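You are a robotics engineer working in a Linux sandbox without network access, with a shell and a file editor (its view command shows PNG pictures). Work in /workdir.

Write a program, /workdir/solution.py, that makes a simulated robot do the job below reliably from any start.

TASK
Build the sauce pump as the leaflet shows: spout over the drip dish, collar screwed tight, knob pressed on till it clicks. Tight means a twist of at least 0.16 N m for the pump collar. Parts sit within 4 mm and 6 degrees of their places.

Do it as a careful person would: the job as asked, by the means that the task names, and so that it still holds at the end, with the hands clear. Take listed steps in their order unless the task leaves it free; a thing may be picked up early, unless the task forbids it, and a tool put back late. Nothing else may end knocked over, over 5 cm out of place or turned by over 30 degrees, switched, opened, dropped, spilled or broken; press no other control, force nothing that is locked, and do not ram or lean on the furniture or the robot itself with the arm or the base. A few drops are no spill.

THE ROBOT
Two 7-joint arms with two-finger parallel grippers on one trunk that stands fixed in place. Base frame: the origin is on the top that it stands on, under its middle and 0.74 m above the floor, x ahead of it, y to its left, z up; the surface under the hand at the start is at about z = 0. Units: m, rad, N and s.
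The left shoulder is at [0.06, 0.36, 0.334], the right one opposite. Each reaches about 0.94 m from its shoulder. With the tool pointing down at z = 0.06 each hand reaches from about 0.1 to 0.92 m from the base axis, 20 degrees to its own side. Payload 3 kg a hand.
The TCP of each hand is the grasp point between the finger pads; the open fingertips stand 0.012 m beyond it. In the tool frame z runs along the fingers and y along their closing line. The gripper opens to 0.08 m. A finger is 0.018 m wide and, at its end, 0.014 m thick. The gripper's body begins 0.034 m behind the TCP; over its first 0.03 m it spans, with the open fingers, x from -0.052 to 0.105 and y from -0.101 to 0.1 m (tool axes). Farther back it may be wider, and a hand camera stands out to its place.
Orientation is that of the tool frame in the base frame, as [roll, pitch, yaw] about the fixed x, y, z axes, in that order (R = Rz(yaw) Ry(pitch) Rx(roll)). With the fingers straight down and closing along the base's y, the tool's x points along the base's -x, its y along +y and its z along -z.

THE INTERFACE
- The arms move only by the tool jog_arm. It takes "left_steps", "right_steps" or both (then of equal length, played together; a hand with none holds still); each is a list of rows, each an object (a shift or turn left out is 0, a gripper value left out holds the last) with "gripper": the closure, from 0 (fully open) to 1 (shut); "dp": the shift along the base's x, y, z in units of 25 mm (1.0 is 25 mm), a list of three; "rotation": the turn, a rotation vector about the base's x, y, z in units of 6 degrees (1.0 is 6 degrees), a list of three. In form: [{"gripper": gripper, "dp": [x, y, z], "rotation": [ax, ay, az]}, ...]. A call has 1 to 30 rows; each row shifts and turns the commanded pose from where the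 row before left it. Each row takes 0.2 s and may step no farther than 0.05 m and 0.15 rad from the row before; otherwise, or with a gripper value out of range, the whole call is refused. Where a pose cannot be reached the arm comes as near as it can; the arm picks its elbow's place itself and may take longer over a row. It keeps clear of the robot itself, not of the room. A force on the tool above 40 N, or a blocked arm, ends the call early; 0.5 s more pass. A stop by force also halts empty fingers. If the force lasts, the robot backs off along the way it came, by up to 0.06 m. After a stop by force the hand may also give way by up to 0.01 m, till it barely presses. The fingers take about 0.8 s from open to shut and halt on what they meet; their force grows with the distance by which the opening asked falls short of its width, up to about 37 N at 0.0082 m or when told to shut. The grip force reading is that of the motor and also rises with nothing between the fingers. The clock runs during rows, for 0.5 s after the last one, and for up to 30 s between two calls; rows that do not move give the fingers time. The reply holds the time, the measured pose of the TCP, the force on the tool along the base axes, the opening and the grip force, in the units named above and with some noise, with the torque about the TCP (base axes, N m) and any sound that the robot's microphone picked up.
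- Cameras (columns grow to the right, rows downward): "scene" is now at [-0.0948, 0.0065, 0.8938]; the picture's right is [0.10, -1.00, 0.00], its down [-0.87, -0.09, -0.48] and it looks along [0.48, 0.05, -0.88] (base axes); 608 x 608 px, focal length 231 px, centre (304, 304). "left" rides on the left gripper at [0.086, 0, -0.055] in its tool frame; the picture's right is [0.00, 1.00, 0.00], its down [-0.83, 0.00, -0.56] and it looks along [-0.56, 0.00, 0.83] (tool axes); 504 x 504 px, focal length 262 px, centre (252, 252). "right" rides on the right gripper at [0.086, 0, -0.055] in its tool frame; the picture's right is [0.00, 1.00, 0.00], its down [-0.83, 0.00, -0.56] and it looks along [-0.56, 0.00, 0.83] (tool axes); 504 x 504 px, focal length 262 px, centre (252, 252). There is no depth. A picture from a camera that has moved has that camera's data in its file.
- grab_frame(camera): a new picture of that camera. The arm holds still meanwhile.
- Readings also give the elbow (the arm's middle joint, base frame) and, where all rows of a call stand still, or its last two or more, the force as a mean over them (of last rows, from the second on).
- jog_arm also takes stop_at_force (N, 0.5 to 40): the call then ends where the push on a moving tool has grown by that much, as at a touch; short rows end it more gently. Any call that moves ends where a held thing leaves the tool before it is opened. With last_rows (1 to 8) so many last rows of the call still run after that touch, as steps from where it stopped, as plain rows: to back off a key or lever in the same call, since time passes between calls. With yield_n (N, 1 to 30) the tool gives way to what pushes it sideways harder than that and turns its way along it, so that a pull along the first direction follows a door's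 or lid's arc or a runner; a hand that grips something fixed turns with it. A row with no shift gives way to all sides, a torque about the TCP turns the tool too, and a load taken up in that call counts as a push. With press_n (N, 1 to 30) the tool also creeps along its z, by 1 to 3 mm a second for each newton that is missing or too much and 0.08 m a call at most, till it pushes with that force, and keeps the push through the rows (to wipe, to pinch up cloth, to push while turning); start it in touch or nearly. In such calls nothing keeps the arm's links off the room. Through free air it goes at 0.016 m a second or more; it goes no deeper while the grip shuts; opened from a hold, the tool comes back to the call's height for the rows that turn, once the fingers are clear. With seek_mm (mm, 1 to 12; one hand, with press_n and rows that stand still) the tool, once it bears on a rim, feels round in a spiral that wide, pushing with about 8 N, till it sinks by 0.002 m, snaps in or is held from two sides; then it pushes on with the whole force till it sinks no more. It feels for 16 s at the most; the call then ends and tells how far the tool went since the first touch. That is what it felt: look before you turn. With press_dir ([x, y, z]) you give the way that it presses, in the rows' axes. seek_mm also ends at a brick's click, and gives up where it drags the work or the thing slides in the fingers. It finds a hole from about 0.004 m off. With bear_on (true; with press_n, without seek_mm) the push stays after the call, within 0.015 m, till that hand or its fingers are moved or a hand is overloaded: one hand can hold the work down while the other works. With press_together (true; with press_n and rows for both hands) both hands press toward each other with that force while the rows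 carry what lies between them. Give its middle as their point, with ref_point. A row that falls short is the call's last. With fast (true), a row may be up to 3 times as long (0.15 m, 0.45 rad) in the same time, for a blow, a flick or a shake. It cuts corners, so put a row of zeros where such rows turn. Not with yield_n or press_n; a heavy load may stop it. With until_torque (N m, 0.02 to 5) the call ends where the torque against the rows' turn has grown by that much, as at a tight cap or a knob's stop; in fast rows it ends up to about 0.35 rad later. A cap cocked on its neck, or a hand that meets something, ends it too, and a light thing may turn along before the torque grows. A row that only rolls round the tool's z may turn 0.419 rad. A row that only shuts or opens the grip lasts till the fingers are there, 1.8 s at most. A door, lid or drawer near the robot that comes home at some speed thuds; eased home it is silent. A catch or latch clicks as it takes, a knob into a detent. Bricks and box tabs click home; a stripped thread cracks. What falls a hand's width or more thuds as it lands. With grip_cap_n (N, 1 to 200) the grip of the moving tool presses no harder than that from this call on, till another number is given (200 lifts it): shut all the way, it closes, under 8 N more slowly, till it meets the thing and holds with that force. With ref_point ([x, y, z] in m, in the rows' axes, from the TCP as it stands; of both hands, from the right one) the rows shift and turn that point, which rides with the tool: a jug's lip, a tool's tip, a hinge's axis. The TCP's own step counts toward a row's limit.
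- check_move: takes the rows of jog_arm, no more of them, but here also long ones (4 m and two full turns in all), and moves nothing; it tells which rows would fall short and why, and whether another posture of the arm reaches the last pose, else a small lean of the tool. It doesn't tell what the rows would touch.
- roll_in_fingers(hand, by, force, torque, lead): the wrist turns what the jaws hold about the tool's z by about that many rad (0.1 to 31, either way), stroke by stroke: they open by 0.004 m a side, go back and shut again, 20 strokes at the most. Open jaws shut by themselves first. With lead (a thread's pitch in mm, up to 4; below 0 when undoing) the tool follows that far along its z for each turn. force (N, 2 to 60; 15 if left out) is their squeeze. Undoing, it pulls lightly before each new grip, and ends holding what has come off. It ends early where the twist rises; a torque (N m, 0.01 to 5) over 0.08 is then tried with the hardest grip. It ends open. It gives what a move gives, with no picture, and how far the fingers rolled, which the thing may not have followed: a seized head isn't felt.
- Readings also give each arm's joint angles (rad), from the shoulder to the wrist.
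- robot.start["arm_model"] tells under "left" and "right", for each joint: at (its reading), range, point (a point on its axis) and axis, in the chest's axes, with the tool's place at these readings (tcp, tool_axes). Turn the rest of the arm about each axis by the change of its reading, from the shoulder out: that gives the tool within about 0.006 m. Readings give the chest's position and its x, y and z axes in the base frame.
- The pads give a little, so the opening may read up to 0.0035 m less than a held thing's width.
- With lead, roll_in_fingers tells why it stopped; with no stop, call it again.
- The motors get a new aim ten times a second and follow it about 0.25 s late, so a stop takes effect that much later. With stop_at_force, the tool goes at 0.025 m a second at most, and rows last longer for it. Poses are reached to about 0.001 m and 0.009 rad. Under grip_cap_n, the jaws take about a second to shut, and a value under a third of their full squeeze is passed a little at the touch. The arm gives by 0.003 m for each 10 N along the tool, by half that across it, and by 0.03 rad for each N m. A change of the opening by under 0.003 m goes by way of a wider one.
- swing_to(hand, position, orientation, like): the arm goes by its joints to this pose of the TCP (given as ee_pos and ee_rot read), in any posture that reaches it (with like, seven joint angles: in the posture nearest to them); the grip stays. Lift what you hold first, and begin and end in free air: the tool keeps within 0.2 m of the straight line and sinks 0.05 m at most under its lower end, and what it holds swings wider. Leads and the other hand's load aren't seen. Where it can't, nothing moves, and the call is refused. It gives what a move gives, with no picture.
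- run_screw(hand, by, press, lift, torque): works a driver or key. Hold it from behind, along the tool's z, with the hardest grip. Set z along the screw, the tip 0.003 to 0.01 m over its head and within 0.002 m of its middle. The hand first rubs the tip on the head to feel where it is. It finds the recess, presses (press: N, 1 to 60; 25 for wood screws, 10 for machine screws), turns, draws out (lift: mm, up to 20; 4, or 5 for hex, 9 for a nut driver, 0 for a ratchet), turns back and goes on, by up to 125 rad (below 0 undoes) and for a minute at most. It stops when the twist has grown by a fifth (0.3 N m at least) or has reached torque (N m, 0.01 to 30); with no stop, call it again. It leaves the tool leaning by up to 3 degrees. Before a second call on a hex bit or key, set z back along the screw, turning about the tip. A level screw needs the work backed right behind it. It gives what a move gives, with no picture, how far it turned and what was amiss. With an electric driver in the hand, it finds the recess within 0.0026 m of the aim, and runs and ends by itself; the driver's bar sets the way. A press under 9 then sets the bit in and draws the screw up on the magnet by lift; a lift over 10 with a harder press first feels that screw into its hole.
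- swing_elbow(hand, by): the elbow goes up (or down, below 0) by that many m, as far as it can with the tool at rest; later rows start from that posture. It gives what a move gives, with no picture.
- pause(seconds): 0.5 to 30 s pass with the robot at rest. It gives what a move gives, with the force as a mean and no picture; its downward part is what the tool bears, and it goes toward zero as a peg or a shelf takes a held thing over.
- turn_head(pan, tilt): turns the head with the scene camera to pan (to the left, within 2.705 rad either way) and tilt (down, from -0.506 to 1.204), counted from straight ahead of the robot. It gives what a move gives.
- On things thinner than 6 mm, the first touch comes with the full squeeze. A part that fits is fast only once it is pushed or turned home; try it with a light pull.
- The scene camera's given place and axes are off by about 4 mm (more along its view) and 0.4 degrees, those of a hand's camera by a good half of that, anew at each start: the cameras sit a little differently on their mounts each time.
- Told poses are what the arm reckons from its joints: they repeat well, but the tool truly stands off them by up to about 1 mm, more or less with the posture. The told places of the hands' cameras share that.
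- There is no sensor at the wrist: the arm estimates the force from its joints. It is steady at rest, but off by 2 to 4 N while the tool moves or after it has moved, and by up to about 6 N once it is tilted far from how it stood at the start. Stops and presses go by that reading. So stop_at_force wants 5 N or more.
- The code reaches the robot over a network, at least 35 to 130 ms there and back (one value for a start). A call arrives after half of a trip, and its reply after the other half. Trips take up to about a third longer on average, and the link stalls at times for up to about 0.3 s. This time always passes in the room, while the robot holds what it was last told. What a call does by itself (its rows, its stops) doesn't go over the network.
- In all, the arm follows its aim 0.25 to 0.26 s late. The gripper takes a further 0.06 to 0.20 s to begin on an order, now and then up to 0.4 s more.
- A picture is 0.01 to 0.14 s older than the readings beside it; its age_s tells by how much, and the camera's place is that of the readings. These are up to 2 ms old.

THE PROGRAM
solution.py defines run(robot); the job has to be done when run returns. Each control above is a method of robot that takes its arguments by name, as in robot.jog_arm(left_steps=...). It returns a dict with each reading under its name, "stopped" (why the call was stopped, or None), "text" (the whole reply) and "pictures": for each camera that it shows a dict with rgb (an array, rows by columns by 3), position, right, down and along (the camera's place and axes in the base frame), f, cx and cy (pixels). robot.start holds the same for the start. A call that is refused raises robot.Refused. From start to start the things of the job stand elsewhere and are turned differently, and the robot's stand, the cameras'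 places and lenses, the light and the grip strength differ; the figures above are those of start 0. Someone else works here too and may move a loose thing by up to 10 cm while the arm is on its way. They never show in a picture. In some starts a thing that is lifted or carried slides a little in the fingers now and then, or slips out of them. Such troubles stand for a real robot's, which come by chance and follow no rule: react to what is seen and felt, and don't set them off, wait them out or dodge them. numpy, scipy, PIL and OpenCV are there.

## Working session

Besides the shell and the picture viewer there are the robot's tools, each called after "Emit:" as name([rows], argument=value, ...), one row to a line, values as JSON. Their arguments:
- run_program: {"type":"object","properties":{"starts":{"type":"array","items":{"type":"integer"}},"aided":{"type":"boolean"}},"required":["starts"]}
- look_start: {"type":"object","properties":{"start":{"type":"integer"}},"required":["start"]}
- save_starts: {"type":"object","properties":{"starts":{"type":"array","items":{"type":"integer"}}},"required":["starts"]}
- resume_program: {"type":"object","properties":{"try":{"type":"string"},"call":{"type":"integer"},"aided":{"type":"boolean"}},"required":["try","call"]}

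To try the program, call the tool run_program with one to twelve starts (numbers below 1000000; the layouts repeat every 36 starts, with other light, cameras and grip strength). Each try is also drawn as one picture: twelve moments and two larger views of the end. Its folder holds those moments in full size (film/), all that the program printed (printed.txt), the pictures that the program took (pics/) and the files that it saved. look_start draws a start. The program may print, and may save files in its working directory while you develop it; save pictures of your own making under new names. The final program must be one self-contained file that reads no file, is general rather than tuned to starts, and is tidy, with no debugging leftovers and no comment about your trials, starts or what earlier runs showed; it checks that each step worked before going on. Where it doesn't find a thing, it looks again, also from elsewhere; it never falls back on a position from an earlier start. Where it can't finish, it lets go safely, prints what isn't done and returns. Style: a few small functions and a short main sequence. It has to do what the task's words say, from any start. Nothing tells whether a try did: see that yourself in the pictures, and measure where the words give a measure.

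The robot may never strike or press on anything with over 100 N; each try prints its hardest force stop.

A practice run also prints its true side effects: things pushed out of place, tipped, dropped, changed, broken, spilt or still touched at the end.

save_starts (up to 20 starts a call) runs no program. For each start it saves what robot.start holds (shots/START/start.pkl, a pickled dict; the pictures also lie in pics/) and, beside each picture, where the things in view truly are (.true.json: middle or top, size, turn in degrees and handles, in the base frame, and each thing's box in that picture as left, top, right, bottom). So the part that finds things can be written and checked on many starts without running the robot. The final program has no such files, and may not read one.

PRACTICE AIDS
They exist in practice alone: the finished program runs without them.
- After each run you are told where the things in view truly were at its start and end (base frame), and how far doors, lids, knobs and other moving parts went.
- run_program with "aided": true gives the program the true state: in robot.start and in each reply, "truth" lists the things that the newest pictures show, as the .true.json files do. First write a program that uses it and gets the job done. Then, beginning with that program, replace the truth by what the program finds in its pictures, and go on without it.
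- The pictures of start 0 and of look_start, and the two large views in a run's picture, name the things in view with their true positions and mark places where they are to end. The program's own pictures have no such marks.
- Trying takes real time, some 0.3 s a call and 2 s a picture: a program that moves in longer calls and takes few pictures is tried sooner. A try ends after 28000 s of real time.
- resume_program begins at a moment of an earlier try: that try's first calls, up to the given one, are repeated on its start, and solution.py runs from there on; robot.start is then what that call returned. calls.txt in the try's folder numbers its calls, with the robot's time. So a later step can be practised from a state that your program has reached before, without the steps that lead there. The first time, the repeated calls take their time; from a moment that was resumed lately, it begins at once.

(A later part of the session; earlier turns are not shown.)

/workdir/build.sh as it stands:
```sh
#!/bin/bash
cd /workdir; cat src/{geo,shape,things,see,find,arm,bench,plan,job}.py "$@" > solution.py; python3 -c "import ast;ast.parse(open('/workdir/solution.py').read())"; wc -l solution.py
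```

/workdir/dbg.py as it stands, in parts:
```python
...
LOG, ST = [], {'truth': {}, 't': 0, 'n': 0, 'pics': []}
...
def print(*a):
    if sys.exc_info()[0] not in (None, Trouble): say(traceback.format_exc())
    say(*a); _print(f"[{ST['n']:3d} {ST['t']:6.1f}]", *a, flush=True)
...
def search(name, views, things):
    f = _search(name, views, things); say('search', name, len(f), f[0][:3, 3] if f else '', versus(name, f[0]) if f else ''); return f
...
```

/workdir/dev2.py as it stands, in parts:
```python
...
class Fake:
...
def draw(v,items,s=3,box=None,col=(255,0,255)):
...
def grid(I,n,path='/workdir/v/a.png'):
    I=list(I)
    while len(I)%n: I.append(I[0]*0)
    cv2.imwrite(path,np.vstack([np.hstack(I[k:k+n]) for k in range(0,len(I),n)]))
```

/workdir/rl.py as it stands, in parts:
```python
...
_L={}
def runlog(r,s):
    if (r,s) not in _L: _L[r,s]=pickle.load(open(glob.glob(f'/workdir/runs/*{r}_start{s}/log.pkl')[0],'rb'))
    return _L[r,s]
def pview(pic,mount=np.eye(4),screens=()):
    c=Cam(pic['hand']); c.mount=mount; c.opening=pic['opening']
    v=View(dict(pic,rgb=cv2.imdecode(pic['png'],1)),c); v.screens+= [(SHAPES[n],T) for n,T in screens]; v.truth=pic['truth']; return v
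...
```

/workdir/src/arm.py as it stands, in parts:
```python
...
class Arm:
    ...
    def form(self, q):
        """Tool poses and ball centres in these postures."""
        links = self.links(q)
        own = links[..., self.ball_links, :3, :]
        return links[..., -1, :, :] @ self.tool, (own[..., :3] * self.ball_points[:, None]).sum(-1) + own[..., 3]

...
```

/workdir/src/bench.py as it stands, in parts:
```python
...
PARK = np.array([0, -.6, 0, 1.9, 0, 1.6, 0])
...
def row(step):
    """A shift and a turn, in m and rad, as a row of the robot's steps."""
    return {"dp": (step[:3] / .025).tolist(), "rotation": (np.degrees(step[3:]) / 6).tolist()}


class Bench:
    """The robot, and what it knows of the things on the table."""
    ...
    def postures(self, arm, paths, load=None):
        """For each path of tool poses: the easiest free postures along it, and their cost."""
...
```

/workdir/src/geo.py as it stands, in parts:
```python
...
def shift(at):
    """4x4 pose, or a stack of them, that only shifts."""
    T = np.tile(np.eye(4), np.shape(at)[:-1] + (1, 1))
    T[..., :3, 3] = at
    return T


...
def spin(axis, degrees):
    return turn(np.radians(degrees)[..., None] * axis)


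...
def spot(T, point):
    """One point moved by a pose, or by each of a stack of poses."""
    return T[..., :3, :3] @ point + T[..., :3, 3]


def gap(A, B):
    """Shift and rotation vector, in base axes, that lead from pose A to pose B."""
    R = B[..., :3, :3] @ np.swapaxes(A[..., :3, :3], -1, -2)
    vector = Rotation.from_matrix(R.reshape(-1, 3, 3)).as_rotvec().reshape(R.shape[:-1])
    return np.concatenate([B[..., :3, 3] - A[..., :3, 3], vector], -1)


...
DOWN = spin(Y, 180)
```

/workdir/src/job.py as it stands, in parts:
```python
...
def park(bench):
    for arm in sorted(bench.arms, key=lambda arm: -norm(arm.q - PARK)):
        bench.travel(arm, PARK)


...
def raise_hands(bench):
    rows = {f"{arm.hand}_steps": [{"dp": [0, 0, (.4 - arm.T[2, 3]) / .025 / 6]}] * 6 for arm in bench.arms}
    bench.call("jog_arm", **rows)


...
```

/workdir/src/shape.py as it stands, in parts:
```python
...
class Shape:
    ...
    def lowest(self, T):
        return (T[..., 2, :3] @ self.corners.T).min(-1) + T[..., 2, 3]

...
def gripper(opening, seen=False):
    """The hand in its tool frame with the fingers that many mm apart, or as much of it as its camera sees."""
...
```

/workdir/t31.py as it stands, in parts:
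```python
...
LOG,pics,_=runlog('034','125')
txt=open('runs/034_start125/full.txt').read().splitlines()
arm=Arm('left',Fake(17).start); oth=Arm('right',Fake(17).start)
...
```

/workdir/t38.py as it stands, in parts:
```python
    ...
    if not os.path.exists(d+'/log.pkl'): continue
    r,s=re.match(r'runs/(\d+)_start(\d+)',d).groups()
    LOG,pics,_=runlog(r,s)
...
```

Emit:
run_program(starts=[129,131,132,133,134,135,136,140], aided=true)

```text
start 129: the program ran to its end; ended at 890 s after 393 calls; force stops 0; side effects: none; picture: runs/037_start129/film.png
truly, at the start (base frame, m): pump stand middle [0.362, -0.035, 0.05], turned 85.0 degrees; sauce jar middle [0.349, 0.31, 0.064], turned 51.0 degrees; pump body middle [0.401, 0.125, 0.031], turned -113.0 degrees; pump spring middle [0.413, -0.425, 0.012], turned -180.0 degrees; pump plunger middle [0.404, -0.176, 0.06], turned 78.0 degrees; pump collar middle [0.424, -0.254, 0.017], turned 79.0 degrees; pump knob middle [0.486, -0.322, 0.015], turned 16.0 degrees; pump leaflet middle [0.611, 0.006, 0.133], turned -92.0 degrees; press base middle [0.432, -0.59, 0.051], turned -90.0 degrees; pump parts board middle [0.332, -0.27, 0.014], turned -90.0 degrees; pump jar board middle [0.332, 0.19, 0.024], turned -90.0 degrees
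truly, at the end (base frame, m): pump stand middle [0.362, -0.035, 0.05], turned 85.0 degrees; sauce jar middle [0.333, -0.032, 0.073], turned 85.0 degrees; pump body middle [0.354, -0.034, 0.097], turned 86.0 degrees; pump plunger middle [0.333, -0.032, 0.162], turned 53.0 degrees; pump collar middle [0.333, -0.032, 0.163], turned 60.0 degrees; pump knob middle [0.333, -0.032, 0.217], turned 50.0 degrees
[ 34   83.0] Mishap: the right arm was stopped: stopped (right hand): the held thing left the tool; the commanded pose is now the measured one.
[ 68  168.0] Mishap: the right hand was stopped in row 4 (right hand): the held thing left the tool; the commanded pose is now the measured one.
[108  257.0] Mishap: the right hand was stopped in row 3 (right hand): the held thing left the tool; the commanded pose is now the measured one.
[174  397.7] Mishap: the right hand was stopped in row 4 (right hand): the held thing left the tool; the commanded pose is now the measured one.
[381  889.6] END cpu 269 MB 893

start 131: the program ran to its end; ended at 571 s after 242 calls; force stops 0; side effects: none; picture: runs/037_start131/film.png
truly, at the start (base frame, m): pump stand middle [0.322, 0.06, 0.05], turned -90.0 degrees; sauce jar middle [0.344, 0.375, 0.066], turned -117.0 degrees; pump body middle [0.248, 0.212, 0.028], turned -96.0 degrees; pump spring middle [0.184, -0.089, 0.012], turned 85.0 degrees; pump plunger middle [0.465, 0.029, 0.052], turned 102.0 degrees; pump collar middle [0.333, -0.183, 0.017], turned 131.0 degrees; pump knob middle [0.409, -0.321, 0.015], turned 78.0 degrees; pump leaflet middle [0.606, 0.128, 0.133], turned -87.0 degrees; pump jar board middle [0.332, 0.29, 0.024], turned -90.0 degrees; pump parts board middle [0.332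, -0.17, 0.014], turned -90.0 degrees
truly, at the end (base frame, m): pump stand middle [0.322, 0.06, 0.05], turned -90.0 degrees; sauce jar middle [0.351, 0.06, 0.073], turned 88.0 degrees; pump body middle [0.331, 0.061, 0.097], turned -91.0 degrees; pump plunger middle [0.352, 0.061, 0.162], turned 63.0 degrees; pump collar middle [0.352, 0.06, 0.163], turned 112.0 degrees; pump knob middle [0.352, 0.061, 0.217], turned 42.0 degrees
[233  570.8] END cpu 81 MB 567

start 132: the program ran to its end; ended at 540 s after 237 calls; force stops 0; side effects: none; picture: runs/037_start132/film.png
truly, at the start (base frame, m): pump stand middle [0.265, 0.013, 0.05], turned -108.0 degrees; sauce jar middle [0.382, 0.306, 0.066], turned 29.0 degrees; pump body middle [0.311, 0.19, 0.078], turned -90.0 degrees; pump spring middle [0.331, -0.4, 0.038], turned -178.0 degrees; pump plunger middle [0.371, -0.391, 0.01], turned -4.0 degrees; pump collar middle [0.442, -0.057, 0.009], turned -167.0 degrees; pump knob middle [0.162, -0.138, 0.015], turned -23.0 degrees; pump leaflet middle [0.588, -0.09, 0.133], turned -91.0 degrees; pump parts board middle [0.332, -0.22, 0.014], turned -90.0 degrees; press base middle [0.432, -0.54, 0.051], turned -90.0 degrees; pump jar board middle [0.332, 0.24, 0.024], turned -90.0 degrees
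truly, at the end (base frame, m): pump stand middle [0.265, 0.013, 0.05], turned -108.0 degrees; sauce jar middle [0.293, 0.004, 0.073], turned -109.0 degrees; pump body middle [0.273, 0.01, 0.097], turned -108.0 degrees; pump plunger middle [0.293, 0.003, 0.162], turned 28.0 degrees; pump collar middle [0.293, 0.004, 0.163], turned -86.0 degrees; pump knob middle [0.293, 0.003, 0.217], turned -29.0 degrees
[229  540.0] END cpu 73 MB 559

start 133: the program ran to its end; ended at 518 s after 229 calls; force stops 0; side effects: none; picture: runs/037_start133/film.png
truly, at the start (base frame, m): pump stand middle [0.254, 0.072, 0.05], turned 90.0 degrees; sauce jar middle [0.281, 0.341, 0.066], turned -123.0 degrees; pump body middle [0.311, 0.24, 0.078], turned -90.0 degrees; valve ball middle [0.417, 0.124, 0.008], turned -179.0 degrees; pump spring middle [0.46, -0.152, 0.038], turned -77.0 degrees; pump plunger middle [0.456, -0.222, 0.052], turned 118.0 degrees; pump collar middle [0.343, -0.14, 0.017], turned -173.0 degrees; pump knob middle [0.167, -0.148, 0.015], turned -22.0 degrees; pump leaflet middle [0.595, 0.07, 0.133], turned -90.0 degrees; pump parts board middle [0.332, -0.17, 0.014], turned -90.0 degrees; pump jar board middle [0.332, 0.29, 0.024], turned -90.0 degrees
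truly, at the end (base frame, m): pump stand middle [0.254, 0.072, 0.05], turned 90.0 degrees; sauce jar middle [0.225, 0.072, 0.073], turned -90.0 degrees; pump body middle [0.245, 0.072, 0.097], turned 91.0 degrees; pump plunger middle [0.224, 0.071, 0.162], turned 144.0 degrees; pump collar middle [0.224, 0.072, 0.163], turned -157.0 degrees; pump knob middle [0.224, 0.071, 0.217], turned -95.0 degrees
[117  228.7] Mishap: the spring isn't seen in its place.
[214  517.6] END cpu 81 MB 536

start 134: the program ran to its end; ended at 513 s after 225 calls; force stops 0; side effects: none; picture: runs/037_start134/film.png
truly, at the start (base frame, m): pump stand middle [0.206, 0.049, 0.05], turned -93.0 degrees; sauce jar middle [0.301, 0.405, 0.065], turned -53.0 degrees; pump body middle [0.252, 0.216, 0.078], turned -58.0 degrees; pump spring middle [0.386, -0.219, 0.038], turned 25.0 degrees; pump plunger middle [0.215, -0.175, 0.06], turned 36.0 degrees; pump collar middle [0.277, -0.07, 0.017], turned 170.0 degrees; pump knob middle [0.108, -0.168, 0.015], turned -156.0 degrees; pump leaflet middle [0.513, 0.06, 0.133], turned -92.0 degrees; pump parts board middle [0.232, -0.17, 0.014], turned -90.0 degrees; press base middle [0.332, -0.49, 0.051], turned -90.0 degrees
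truly, at the end (base frame, m): pump stand middle [0.206, 0.049, 0.05], turned -93.0 degrees; sauce jar middle [0.236, 0.048, 0.073], turned -92.0 degrees; pump body middle [0.215, 0.048, 0.097], turned -91.0 degrees; pump plunger middle [0.236, 0.048, 0.162], turned -29.0 degrees; pump collar middle [0.236, 0.048, 0.163], turned 156.0 degrees; pump knob middle [0.236, 0.048, 0.217], turned 144.0 degrees
[214  513.3] END cpu 85 MB 624

start 135: the program ran to its end; ended at 527 s after 235 calls; force stops 0; side effects: none; picture: runs/037_start135/film.png
truly, at the start (base frame, m): pump stand middle [0.329, 0.051, 0.05], turned -86.0 degrees; sauce jar middle [0.331, 0.393, 0.066], turned -111.0 degrees; pump body middle [0.292, 0.248, 0.033], turned 123.0 degrees; valve ball middle [0.38, -0.101, 0.016], turned -163.0 degrees; pump spring middle [0.394, -0.148, 0.046], turned -2.0 degrees; pump plunger middle [0.381, -0.33, 0.052], turned -159.0 degrees; pump collar middle [0.231, -0.225, 0.016], turned -4.0 degrees; pump knob middle [0.339, -0.233, 0.023], turned 40.0 degrees; pump leaflet middle [0.583, -0.006, 0.133], turned -87.0 degrees; pump parts board middle [0.341, -0.161, 0.014], turned -94.0 degrees; pump jar board middle [0.332, 0.29, 0.024], turned -90.0 degrees; press base middle [0.432, -0.49, 0.051], turned -90.0 degrees
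truly, at the end (base frame, m): pump stand middle [0.329, 0.051, 0.05], turned -86.0 degrees; sauce jar middle [0.358, 0.053, 0.073], turned -86.0 degrees; pump body middle [0.337, 0.051, 0.097], turned -85.0 degrees; pump plunger middle [0.358, 0.053, 0.162], turned 154.0 degrees; pump collar middle [0.358, 0.053, 0.163], turned 10.0 degrees; pump knob middle [0.358, 0.053, 0.217], turned 16.0 degrees
[223  527.0] END cpu 79 MB 550

start 136: the program ran to its end; ended at 581 s after 250 calls; force stops 0; side effects: none; picture: runs/037_start136/film.png
truly, at the start (base frame, m): pump stand middle [0.26, -0.047, 0.05], turned 96.0 degrees; sauce jar middle [0.326, 0.283, 0.066], turned 141.0 degrees; pump body middle [0.388, 0.134, 0.033], turned -108.0 degrees; pump plunger middle [0.336, -0.242, 0.06], turned 151.0 degrees; pump collar middle [0.468, -0.295, 0.009], turned 86.0 degrees; pump knob middle [0.382, -0.413, 0.015], turned 146.0 degrees; pump leaflet middle [0.607, -0.047, 0.133], turned -91.0 degrees; press base middle [0.432, -0.59, 0.051], turned -90.0 degrees; pump parts board middle [0.332, -0.27, 0.014], turned -90.0 degrees; pump jar board middle [0.332, 0.19, 0.024], turned -90.0 degrees
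truly, at the end (base frame, m): pump stand middle [0.26, -0.047, 0.05], turned 96.0 degrees; sauce jar middle [0.231, -0.051, 0.073], turned 94.0 degrees; pump body middle [0.252, -0.049, 0.097], turned 94.0 degrees; pump plunger middle [0.23, -0.05, 0.162], turned 169.0 degrees; pump collar middle [0.231, -0.051, 0.163], turned 13.0 degrees; pump knob middle [0.231, -0.05, 0.217], turned 65.0 degrees
[239  581.1] END cpu 80 MB 569

start 140: the program ran to its end; ended at 1266 s after 672 calls; force stops 0; side effects: none; picture: runs/037_start140/film.png
truly, at the start (base frame, m): pump stand middle [0.257, 0.041, 0.05], turned 86.0 degrees; sauce jar middle [0.413, 0.358, 0.064], turned -75.0 degrees; pump body middle [0.381, 0.204, 0.078], turned 57.0 degrees; valve ball middle [0.464, -0.246, 0.008], turned -5.0 degrees; pump spring middle [0.229, -0.434, 0.012], turned 3.0 degrees; pump plunger middle [0.277, -0.397, 0.01], turned -142.0 degrees; pump collar middle [0.164, -0.238, 0.009], turned 93.0 degrees; pump knob middle [0.391, -0.319, 0.023], turned -109.0 degrees; pump leaflet middle [0.588, 0.052, 0.133], turned -93.0 degrees; press base middle [0.432, -0.54, 0.051], turned -90.0 degrees; pump parts board middle [0.332, -0.22, 0.014], turned -90.0 degrees; pump jar board middle [0.332, 0.24, 0.024], turned -90.0 degrees
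truly, at the end (base frame, m): pump stand middle [0.257, 0.041, 0.05], turned 86.0 degrees; sauce jar middle [0.228, 0.042, 0.073], turned -94.0 degrees; pump body middle [0.25, 0.041, 0.097], turned 87.0 degrees; pump plunger middle [0.277, -0.397, 0.01], turned -142.0 degrees; pump collar middle [0.164, -0.238, 0.009], turned 93.0 degrees; pump knob middle [0.391, -0.319, 0.023], turned -109.0 degrees
[102  202.8] Mishap: a move was refused: it found no way there; nothing moved.
[115  250.4] Mishap: a move was refused: it found no way there; nothing moved.
[156  330.8] Mishap: a move was refused: it found no way there; nothing moved.
[232  468.0] Mishap: the spring isn't seen in its place.
[313  616.7] Mishap: the spring can't be found.
[394  781.9] Mishap: the spring can't be found.
[471  954.3] Mishap: the spring can't be found.
[550 1109.4] Mishap: the spring can't be found.
[625 1266.1] Mishap: the spring can't be found.
[625 1266.1] Not done: install the spring.
[625 1266.1] Not done: install the plunger.
[625 1266.1] Not done: install the collar.
[625 1266.1] Not done: tighten the collar.
[625 1266.1] Not done: install the knob.
[625 1266.1] END cpu 482 MB 801
```

```bash
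cd /workdir; W=175 ./lg 037 140 92 245 | grep -v "search [^s]\|search st\|search se\|swing_to -> .* w80\|w77" | head -150; W=175 ./lg 037 133 110 122 "ridge|Mis"
```

```text
[92 191.0] ridge pic 28 {ball 1.96, 'spring': -0.06}
[92 191.0] ===== install spring
[92 191.0] choose spring 0.003 0.8s ('left', 'axis', array([-0.22, -0.38, -0.9]), 'open', 44, 'final', 2.42)
[93 194.1] R swing_to -> [432.4 -359.3 644.2] w25.5 F [0.8 -1.1 -0.7] 
[94 195.3] L jog 1  0.450 -> [431.8 359.2 644.4] w43.5 F [0.2 1.4 -0.6] 
[95 198.1] L swing_to -> [477.6 -97.3 398.7] w43.5 F [0.5 1.1 -0.2] 
[97 200.2] L swing_to -> [402.4 -267. 238.5] w43.5 F [-0.8 1.2 -0.2] 
[99 201.6] L swing_to -> [330.9 -331.8 161.8] w43.5 F [0.5 0.9 0.7] 
[101 202.8] L swing_to -> [289.2 -356.2 125.1] w43.5 F [1.9 1.1 0.1] 
[102 202.8] Mishap: a move was refused: it found no way there; nothing moved.
[103 203.9] L jog 1  0.318 -> [289.3 -356.1 125.] w54.5 F [1.5 1.3 -0.1] 
[104 207.3] L jog 4 [10.1 23.9 65.] {saf 20} -> [299.2 -333. 190.] w54.5 F [2.1 1.5 -0.7] 
[104 207.3] barred left [-0.22 -0.38 -0.9]
[104 207.3] barred left [-0.18 -0.6 -0.78]
[104 207.3] barred left [-0.22 -0.38 -0.9]
[104 207.3] barred left [-0.22 -0.38 -0.9]
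[104 207.3] barred left [-0.18 -0.6 -0.78]
[104 207.3] barred left [-0.18 -0.6 -0.78]
[104 207.3] barred left [-0.12 -0.79 -0.6]
[104 207.3] choose spring 0.003 0.9s None
[104 207.3] barred left [-0.1 -0.37 -0.92]
[104 207.3] barred left [-0.09 -0.37 -0.92]
[104 207.3] barred left [-0.08 -0.37 -0.92]
[104 207.3] barred left [-0.09 -0.37 -0.92]
[104 207.3] barred left [-0.1 -0.37 -0.92]
[104 207.3] barred left [-0.09 -0.37 -0.92]
[104 207.3] barred left [-0.11 -0.37 -0.92]
[104 207.3] barred left [-0.11 -0.37 -0.92]
[104 207.3] barred left [-0.09 -0.37 -0.92]
[104 207.3] choose spring 0.002 8.1s None
[104 207.3] barred left [-0.12 -0.37 -0.92]
[104 207.3] barred left [-0.12 -0.37 -0.92]
[104 207.3] barred left [-0.08 -0.37 -0.92]
[104 207.3] barred left [-0.09 -0.38 -0.92]
[104 207.3] barred left [-0.09 -0.37 -0.92]
[104 207.3] barred left [-0.1 -0.37 -0.92]
[104 207.3] barred left [-0.1 -0.37 -0.92]
[104 207.3] barred left [-0.1 -0.4 -0.91]
[104 207.3] barred left [-0.09 -0.37 -0.92]
[104 207.3] choose spring 0.000 8.5s None
[104 207.3] barred left [-0.13 -0.37 -0.92]
[104 207.3] barred left [-0.11 -0.37 -0.92]
[104 207.3] barred left [-0.1 -0.37 -0.92]
[104 207.3] barred left [-0.09 -0.37 -0.92]
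[104 207.3] barred left [-0.1 -0.37 -0.92]
[104 207.3] barred left [-0.1 -0.37 -0.92]
[104 207.3] barred left [-0.09 -0.37 -0.92]
[104 207.3] barred left [-0.1 -0.37 -0.92]
[104 207.3] barred left [-0.09 -0.37 -0.92]
[104 207.3] choose spring -0.002 9.0s ('right', 'axis', array([-0.12, -0.37, -0.92]), 'open', 44, 'final', 3.02)
[105 239.5] L swing_to -> [496.2 10.4 282.7] w54.5 F [-1.6 -0.4 -1.7] 
[106 241.7] L swing_to -> [524.6 183.9 517.2] w54.5 F [-1. -0.4 -1.] 
[107 243.8] L swing_to -> [432. 359.4 644.3] w54.5 F [-0.4 1.5 -1.3] 
[108 244.9] R jog 1  0.450 -> [432.6 -358.6 643.9] w44.5 F [0.9 1. 0.2] 
[110 247.3] R swing_to -> [591.3 -183.2 352.8] w44.5 F [2.4 -0.2 0.9] 
[112 249.0] R swing_to -> [491.4 -263.3 153.5] w44.5 F [3.6 -1.8 0.4] 
[114 250.4] R swing_to -> [374.9 -321.7 92.2] w44.5 F [1.3 -0.1 1.4] 
[115 250.4] Mishap: a move was refused: it found no way there; nothing moved.
[116 251.5] R jog 1  0.306 -> [375.4 -322. 92.3] w55.5 F [1. -0.1 0.9] 
[117 254.9] R jog 4 [-15.4 5.9 68.] {saf 20} -> [360.3 -316.3 160.7] w55.5 F [1. 0.2 -1.4] 
[118 258.0] R swing_to -> [585.2 -152.9 638.5] w55.5 F [3. -1.5 -0.2] 
[119 260.4] R swing_to -> [432.7 -359.7 644.3] w55.5 F [1.1 2.2 -1.6] 
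[120 261.6] L jog 1  0.0 -> [432.1 359.4 644.3] w79.6 F [-0.6 1.1 -0.1] 
[121 264.5] L swing_to -> [469.7 389.2 294.1] w79.6 F [1.4 1.5 -0.3] 
[123 266.9] L swing_to -> [545.6 205.6 480.7] w79.6 F [0.3 0.7 0.2] 
[124 268.6] L swing_to -> [302.4 -104.2 264.9] w79.6 F [1.4 0.2 -0.1] 
[126 271.6] L swing_to -> [375.2 72.5 264.3] w79.6 F [-0.7 -0.5 -1.2] 
[128 273.7] L swing_to -> [398.9 152.3 299.8] w79.6 F [0.2 -1. -0.7] 
[129 275.1] L swing_to -> [490.7 355.1 283.4] w79.6 F [-0.4 0.6 -1.2] 
[131 276.8] L swing_to -> [465.2 647.4 379.2] w79.6 F [-0.1 1.5 -2.] 
[132 278.8] L swing_to -> [288.1 741. 266.5] w79.6 F [1. 0.5 -1.8] 
[134 281.4] L swing_to -> [432.7 359.6 644.4] w79.6 F [1.1 0.8 0.2] 
[135 282.5] R jog 1  0.0 -> [432.8 -358.5 644.] w80.0 F [0.3 -1.4 -0.5] 
[147 297.7] search spring 18 [0.230 -0.470 0.012] | err [0.4 0.8 0.8] tilt 89.9/90 yaw -179/3.0
[147 297.7] choose spring 0.003 0.5s None
[147 297.7] choose spring 0.002 7.2s ('left', 'axis', array([-0.11, -0.5 , -0.86]), 'open', 44, 'final', 2.81)
[148 322.7] L jog 1  0.450 -> [431.3 359. 644.] w43.5 F [0.7 0.1 -1.3] 
[149 324.4] L swing_to -> [498.6 170.8 612.9] w43.5 F [-0.3 1.8 0.] 
[150 326.2] L swing_to -> [555.5 20.8 509.3] w43.5 F [0.1 1.7 -0.2] 
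[151 328.2] L swing_to -> [476.2 -316.3 383.5] w43.5 F [1.4 2.3 1.] 
[153 329.7] L swing_to -> [371.5 -361.7 223.2] w43.5 F [1.9 2.3 0.2] 
[155 330.8] L swing_to -> [305.9 -371.4 150.5] w43.5 F [0.5 1.1 0.7] 
[156 330.8] Mishap: a move was refused: it found no way there; nothing moved.
[157 334.4] L swing_to -> [509.5 139.8 534.6] w43.5 F [0.6 1.7 -0.1] 
[158 336.3] L swing_to -> [431. 359.7 644.3] w43.5 F [0.5 1.8 -0.1] 
[159 337.5] L jog 1  0.0 -> [431.2 359.9 644.4] w79.6 F [-0.5 1.2 0.6] 
[160 339.5] L swing_to -> [461.6 299.7 300.7] w79.6 F [1.2 0.7 0.1] 
[162 341.1] L swing_to -> [481.3 47.9 265.7] w79.6 F [-0.2 1.4 -1.4] 
[164 343.3] L swing_to -> [372.1 79.6 302.7] w79.6 F [0. -0.1 -1.8] 
[165 344.4] L swing_to -> [373.4 156. 250.3] w79.6 F [-0.8 -1. -2.1] 
[167 346.0] L swing_to -> [392.3 219.2 313.9] w79.6 F [0.8 -0.5 -2.1] 
[168 348.1] L swing_to -> [395.7 275. 262.3] w79.6 F [0.5 1. -1.3] 
[170 349.3] L swing_to -> [398.2 280.5 317.2] w79.6 F [-1.3 -0.6 -0.9] 
[171 350.8] L swing_to -> [446.5 534.5 358.5] w79.6 F [0.3 0.4 -1.3] 
[172 352.5] L swing_to -> [211.6 771.7 277.5] w79.6 F [-0.7 -0.1 -0.8] 
[174 354.4] L swing_to -> [432.3 358.8 644.1] w79.6 F [0.7 1.4 -1.6] 
[189 375.1] search spring 14 [0.226 -0.396 0.012] | err [-0.1 -0.1 1.3] tilt 89.1/90 yaw 5/3.0
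[189 375.1] choose spring 0.003 0.5s ('right', 'axis', array([-0.02, 0.24, -0.97]), 'open', 44, 'PASS', 2.22)
[190 389.6] R jog 1  0.450 -> [432.3 -358.7 643.6] w44.1 F [1.6 -0.6 -1.] 
[191 393.4] R swing_to -> [467.7 -438.3 186.9] w44.1 F [2.3 -0.7 0.8] 
[192 395.7] R swing_to -> [490.3 -367.3 145.3] w44.1 F [1.5 -3. -0.4] 
[193 397.9] R swing_to -> [412.6 -532.8 126.6] w44.1 F [1.1 -1.3 0.5] 
[194 399.6] R swing_to -> [231.4 -463.5 84.1] w44.1 F [1.7 0.6 0.8] 
[195 399.6] #25 sight spring moved [-0.1 0.9 -0.1] [1.1 0.1 -0.4] sup 0.58 rat 0.54 | err [-0.2 0.9 1.3] tilt 90.2/90 yaw 4/3.0
[196 401.4] R jog 1 [-0.1 2.5 -15.5] {saf 15} -> [231.1 -460.2 68.1] w44.1 F [0.5 1.4 3.] 
[197 404.2] R jog 3 [-1.4 14. -52.5] {saf 10} -> [229.4 -446.3 16.5] w44.1 F [0.3 -0.5 2.3] 
[198 405.4] R jog 1  1.0 -> [229.3 -446.3 16.5] w24.1 F [0.3 -0.4 2.1] 
[199 405.4] #26 s_load spring moved [0.1 -0.2 -0.5] [-0.1 -0. -0.] sup 0.18 | err [-0.5 -0.3 1.] tilt 89.9/90 yaw 4/4.0
[200 409.1] R jog 4 [0. 0. 60.] {saf 25} -> [229.3 -446.3 76.1] w24.1 F [0.5 -1. -0.8] 
[201 409.1] #27 s_load spring moved [0. 0.7 -0.9] [0.2 0. -0.] sup 0.17 | err [-0. 0.4 -0.3] tilt 89.7/90 yaw 4/4.0
[203 412.2] R swing_to -> [347.1 -520.5 88.7] w24.1 F [1.3 -0.9 -1.5] 
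[204 414.2] R swing_to -> [495.8 -499.5 188.4] w24.1 F [1.6 -4.2 -2.3] 
[205 416.7] R swing_to -> [434.1 -161.1 217.6] w24.1 F [1.1 -1. 2.] 
[206 420.1] R swing_to -> [401.6 -3.2 369.1] w24.1 F [-1.1 0. 0.1] 
[207 420.1] #28 s_load spring moved [-0.1 2. -0.1] [-3.7 0. 0.] sup 0.22 | err [0.2 3.4 -0.6] tilt 3.3/180 yaw 0/3.0
[207 420.1] choose spring 0.003 1.1s ('left', 'axis', array([-0.25, -0.11, -0.96]), 'open', 44, 'final', 1.11)
[208 423.4] L jog 1  0.450 -> [432.4 359.3 643.6] w43.5 F [0.5 1.7 -1.3] 
[209 425.4] L swing_to -> [418. 11.7 479.7] w43.5 F [-0.5 0.7 -0.7] 
[210 425.4] #29 sight spring moved [0.4 -3.6 0.3] [2.6 -0.9 0.] sup 0.25 rat 0.24 | err [0.7 -0.2 -0.3] tilt 1.1/180 yaw 0/3.0
[211 427.5] L jog 1 [-3.5 -8.6 -14.] {saf 15} -> [414.4 3.3 466.4] w43.5 F [-0.2 -1. -0.4] 
[212 430.3] L jog 3 [-13.5 -3.9 -53.8] {saf 10} -> [400.9 -0.6 412.2] w43.5 F [-0.8 1. -1.3] 
[213 432.0] L jog 1  1.0 -> [400.9 -0.5 412.2] w24.5 F [-0.7 1. -1.5] 
[214 433.0] R jog 1  0.561 -> [401.6 -3.9 368.7] w35.2 F [-0.8 -0.2 1.1] 
[215 436.4] R jog 4 [20.4 -64.4 -18.4] {saf 20} -> [421.7 -68.1 350.5] w35.2 F [-0.9 0.8 1.8] 
[216 440.6] R swing_to -> [432.4 -359.3 643.7] w35.2 F [1.7 -1. -1.4] 
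[217 440.6] #30 s_load spring moved [-1.9 -0.2 0.3] [-0.3 1.5 -0.] sup 0.29 | err [-1. -0.3 -0.4] tilt 1.1/180 yaw 0/2.0
[218 443.6] L swing_to -> [256.9 6.8 263.7] w24.5 F [-1. 0.6 -1.3] 
[219 443.6] #31 s_load spring moved [0.2 -0.2 -0.7] [0.3 0. 0.] sup 0.35 | err [-0.9 0.5 -0.8] tilt 0.4/179 yaw -63/-61.0
[219 443.6] #32 s_built body moved [-0.9 -0.7 0.2] sup 0.69 | err [-1.7 -0.1 -0.1] tilt 0.1/0 yaw -4/87.0
[220 446.9] L jog 3 [-28.1 34.6 -0.] {saf 15} -> [228.1 41.3 264.4] w24.5 F [-0.9 0.6 -0.4] 
[221 450.9] L jog 17 [0.3 -0.1 -24.7] {saf 6} -> [228.4 40.9 238.7] w24.5 F [0.4 0.2 -1.1] 
[222 450.9] #33 s_load spring moved [-0.2 0.1 0.3] [-0.2 -0.3 0.] sup 0.26 | err [-1.4 -0. -0.3] tilt 0.3/179 yaw -64/-62.0
[222 450.9] #34 s_built body moved [-1. -1.2 0.3] sup 0.74 | err [-1.8 -0.5 -0.] tilt 0.1/0 yaw -3/87.0
[223 452.6] L jog 1 [0.1 -0.4 -0.] {saf 15} -> [228.5 40.8 238.4] w24.5 F [0.2 0.6 -0.7] 
[224 455.2] L jog 10 [0.2 -0.4 -13.9] {saf 6} -> [228.9 40.8 224.8] w24.5 F [-0.3 0.1 -1.7] 
[225 455.2] #35 s_load spring moved [-0. 0.2 0.2] [-0. -0.1 -0.] sup 0.27 | err [-1.3 0.6 -0.1] tilt 0.3/180 yaw -63/-61.0
[225 455.2] #36 s_built body moved [-0.9 -1. 0.1] sup 0.74 | err [-1.7 -0.3 -0.1] tilt 0.1/0 yaw -3/87.0
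[226 456.9] L jog 1 [0.2 -0.5 0.] {saf 15} -> [228.3 40.1 224.3] w24.5 F [-0.4 -0.2 -2.] 
[227 462.1] L jog 23 [0.5 0.4 -33.2] {saf 6} -> [228.7 40.6 192.4] w24.5 F [-0.2 0. -1.7] 
[228 463.1] L jog 1  0.556 -> [228.7 40.6 192.5] w35.5 F [-0.4 0. -1.7] ['heard: thud']
[229 466.5] L jog 4 [10.8 -12.3 68.] {saf 20} -> [239.2 28.6 260.1] w35.5 F [-0.5 0.5 -1.2] 
[231 468.0] L swing_to -> [280.5 28. 211.3] w35.5 F [-0.4 -0.7 -1.5] 
[232 468.0] ridge pic 58 {ball 1.97, 'spring': 0.17}
[232 468.0] Mishap: the spring isn't seen in its place.
[233 468.0] ridge pic 59 {ball 1.8, 'spring': 0.12}
[234 470.9] L swing_to -> [432.8 358.4 643.7] w35.5 F [0.7 2.1 0.2] 
[235 473.0] L jog 1  0.0 -> [431.8 359.4 643.7] w80.0 F [1.3 1.6 0.] 
[117 228.7] ridge pic 36 {ball 2.2, 'spring': 0.18}
[117 228.7] Mishap: the spring isn't seen in its place.
[119 229.6] ridge pic 37 {ball 1.97, 'spring': 0.33}
```

View /workdir/runs/037_start140/film.png

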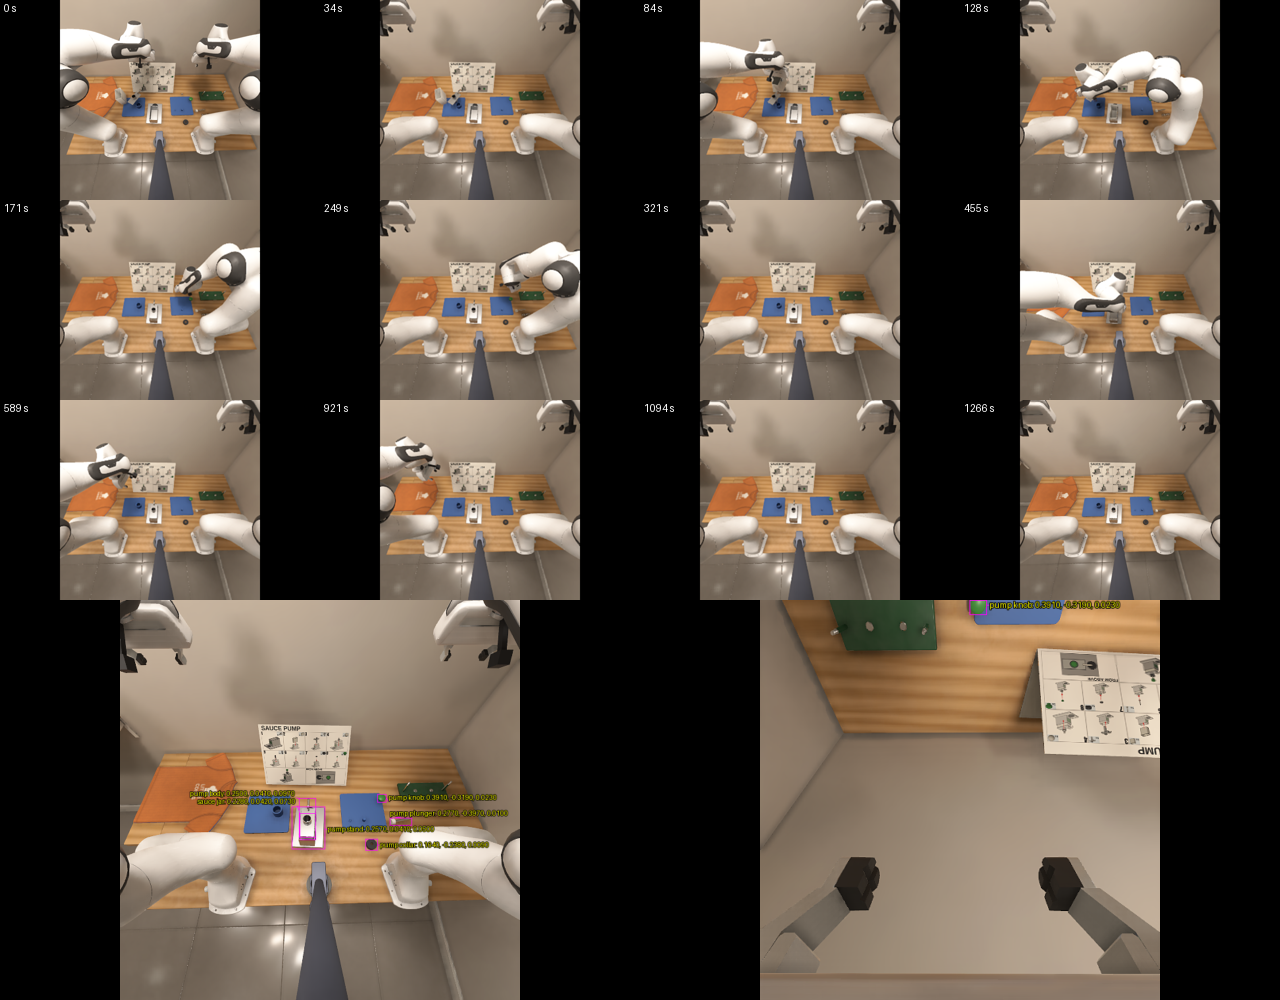

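```bash
cd /workdir && cat > t39.py <<'E'
exec(open('rl.py').read())
import re
I=[];D=[]
for d in sorted(glob.glob('runs/034_*')+glob.glob('runs/037_*')):
    r,s=re.match(r'runs/(\d+)_start(\d+)',d).groups(); LOG,pics,states=runlog(r,s); step=None; seen=0
    for l in open(d+'/full.txt'):
        if '=====' in l: step=l.split()[-1]; seen=0
        m=re.search(r'ridge pic (\d+) (.*)',l)
        if m and seen<3:
            seen+=1; k=int(m.group(1)); st=[x for x in states if x[2]==step][0]; M=dict(zip(('left','right'),st[4]))
            v=pview(pics[k],M[pics[k]['hand']]); T=st[3]['body']; D.append((s,step,pics[k],M[pics[k]['hand']],T))
            print(s,step,m.group(2))
            if step=='spring' or s in('140','133','108','125'):
                im=draw(v,[],4,(spot(T,.076*Z),260)).astype(np.float32); im=np.uint8(np.clip(im*1.8,0,255)); cv2.putText(im,f'{s} {step} '+m.group(2).split()[-1][:-1],(3,15),0,.5,(0,255,255),1); I.append(im)
    _L.clear()
pickle.dump(D,open('bore.pkl','wb')); grid(I,6)
E
rm -f v/a.png; python3 t39.py | awk '{print $1,$2,$4,$6}' | tr '\n' ';'
cat > t40.py <<'E'
exec(open('dev2.py').read())
b=Bench(Fake(0)); out=[]
for a in b.arms: a.q=PARK; a.told=a.form(PARK)[0]
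rng=np.random.default_rng(1)
for hand,c,rr,n in((0,(.06,-.36),(.09,.26),200),(1,(.06,-.36),(.1,.36),200),(0,(0,0),(.06,.24),160)):
    arm=b.arms[hand]; got=0
    while got<n:
        m=200; ang=rng.uniform(-1.8,1.8,m); r=rng.uniform(*rr,m)
        at=np.c_[c[0]+r*np.cos(ang),c[1]+r*np.sin(ang),rng.uniform(.015,.14,m)]
        T=shift(at)@spin(Z,rng.uniform(0,360,m))@spin(Y,rng.uniform(0,50,m))@spin(Z,rng.uniform(0,360,m))@DOWN
        T=T[gripper(60).lowest(T)>0]
        tr,cost=b.postures(arm,T[:,None])
        for t,q,cc in zip(T,tr[:,0],cost):
            if cc<9 and got<n: out.append((hand,t,q)); got+=1
pickle.dump(out,open('probe.pkl','wb')); print(len(out))
E
python3 t40.py; cat > exp.py <<'E'


def run(robot):
    b = Bench(robot); raise_hands(b); b.things['unseen'] = np.eye(4); park(b); out = []
    for hand, T, q in pickle.load(open('/workdir/probe.pkl', 'rb')):
        arm = b.arms[hand]
        out.append(robot.check_move(**{arm.hand + '_steps': [row(gap(arm.T, T))]})['text'])
    pickle.dump(out, open('probe_out.pkl', 'wb'))
E
./build.sh dbg.py exp.py
```

```text
108 ball 1.84, -0.04};108 spring 1.91, 0.97};109 ball 1.64, -0.04};109 spring 2.03, 1.32};114 ball 1.62, -0.08};114 spring 1.81, 1.01};119 ball 1.68, -0.05};119 spring 1.79, 1.28};120 ball 1.92, -0.07};120 spring 2.22, 0.86};123 ball 1.3, -0.08};123 spring 1.66, -0.09};123 spring 1.66, 0.48};125 ball 1.75, -0.04};125 spring 1.94, 1.04};129 ball 2.07, -0.06};129 spring 2.21, 0.73};131 ball 1.53, -0.03};131 spring 1.69, 0.33};132 ball 1.71, -0.08};132 spring 2.01, 0.38};133 ball 2.01, -0.07};133 spring 2.2, 0.18};133 spring 1.97, 0.33};134 ball 1.43, -0.03};134 spring 2.07, 0.94};135 ball 1.7, -0.04};135 spring 2.29, 0.59};136 ball 1.85, -0.06};136 spring 1.61, 1.02};140 ball 1.96, -0.06};140 spring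 1.97, 0.17};140 spring 1.8, 0.12};140 spring 2.04, 0.29};560
1619 solution.py
```

View /workdir/v/a.png

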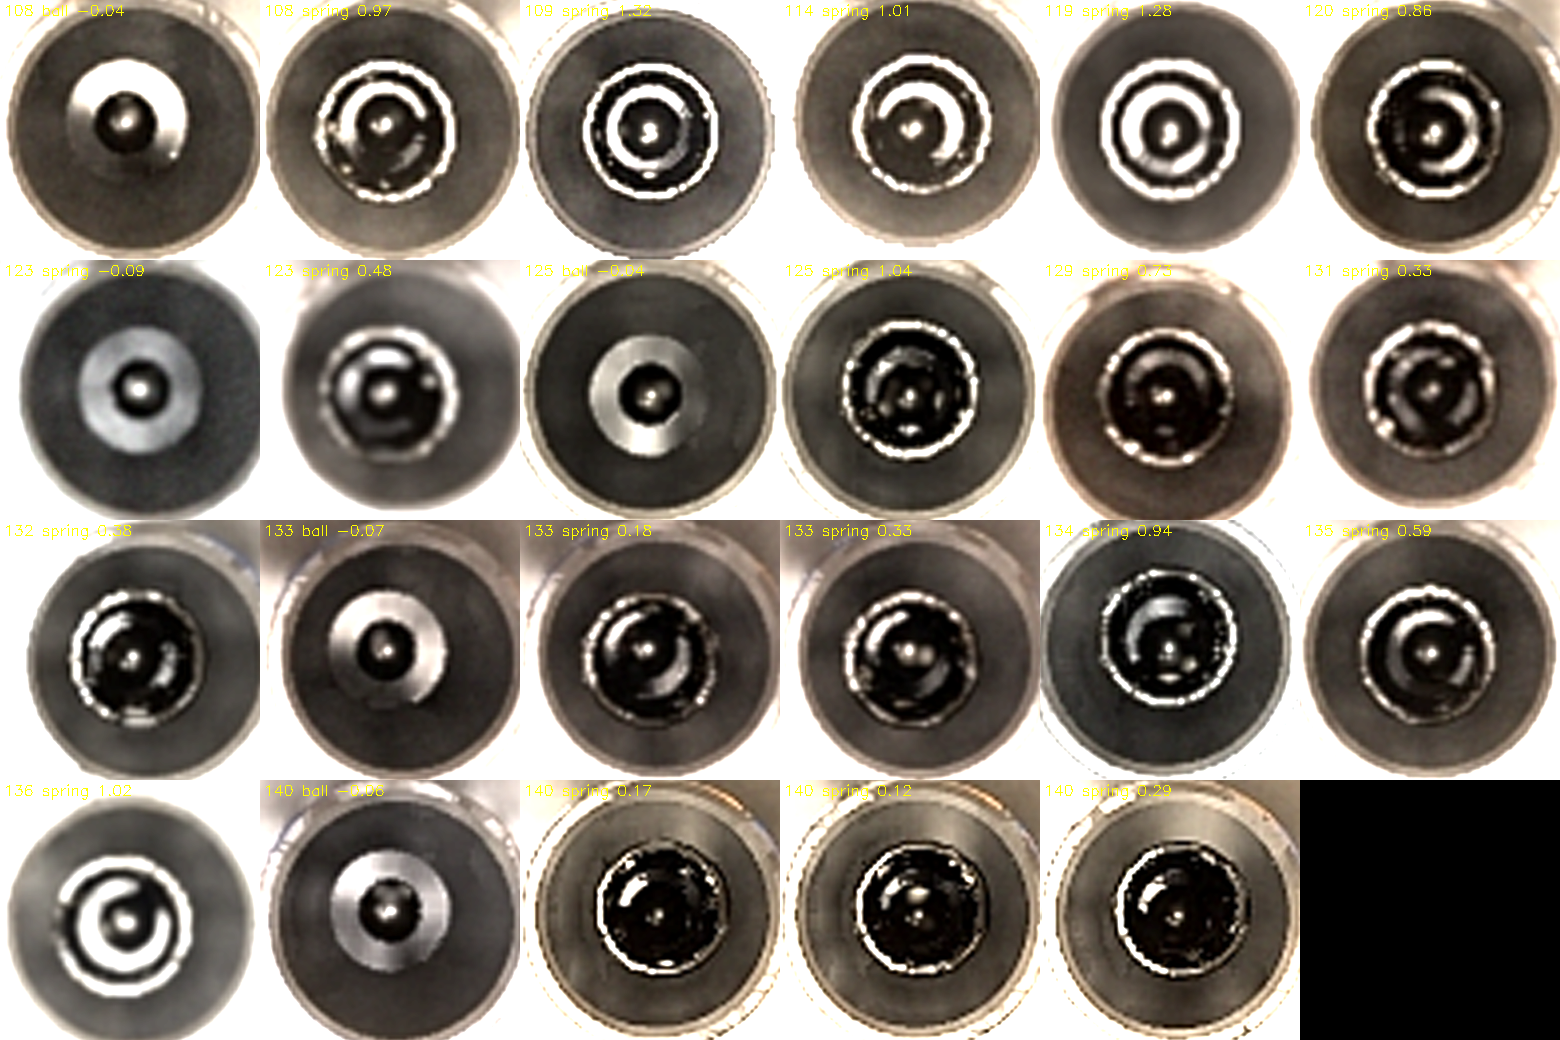

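Emit:
run_program(starts=[0], aided=true)

```text
start 0: the program ran to its end; ended at 72 s after 563 calls; force stops 0; side effects: none; picture: runs/038_start0/film.png
truly, at the start (base frame, m): pump stand middle [0.277, 0.069, 0.05], turned -101.0 degrees; sauce jar middle [0.463, 0.425, 0.061], turned -96.0 degrees; pump body middle [0.271, 0.215, 0.03], turned 125.0 degrees; pump spring middle [0.436, 0.01, 0.038], turned -114.0 degrees; pump plunger middle [0.506, -0.274, 0.01], turned 85.0 degrees; pump collar middle [0.312, -0.297, 0.013], turned 84.0 degrees; pump knob middle [0.165, -0.099, 0.015], turned -46.0 degrees; pump leaflet middle [0.588, 0.108, 0.133], turned -85.0 degrees; pump parts board middle [0.332, -0.17, 0.014], turned -90.0 degrees; pump jar board middle [0.332, 0.29, 0.024], turned -90.0 degrees
truly, at the end (base frame, m): pump stand middle [0.277, 0.069, 0.05], turned -101.0 degrees; sauce jar middle [0.463, 0.425, 0.061], turned -96.0 degrees; pump body middle [0.271, 0.215, 0.03], turned 125.0 degrees; valve ball middle [0.442, -0.071, 0.008], turned 179.0 degrees; pump spring middle [0.436, 0.01, 0.038], turned -114.0 degrees; pump plunger middle [0.506, -0.274, 0.01], turned 85.0 degrees; pump collar middle [0.312, -0.297, 0.013], turned 84.0 degrees; pump knob middle [0.165, -0.099, 0.015], turned -46.0 degrees
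```

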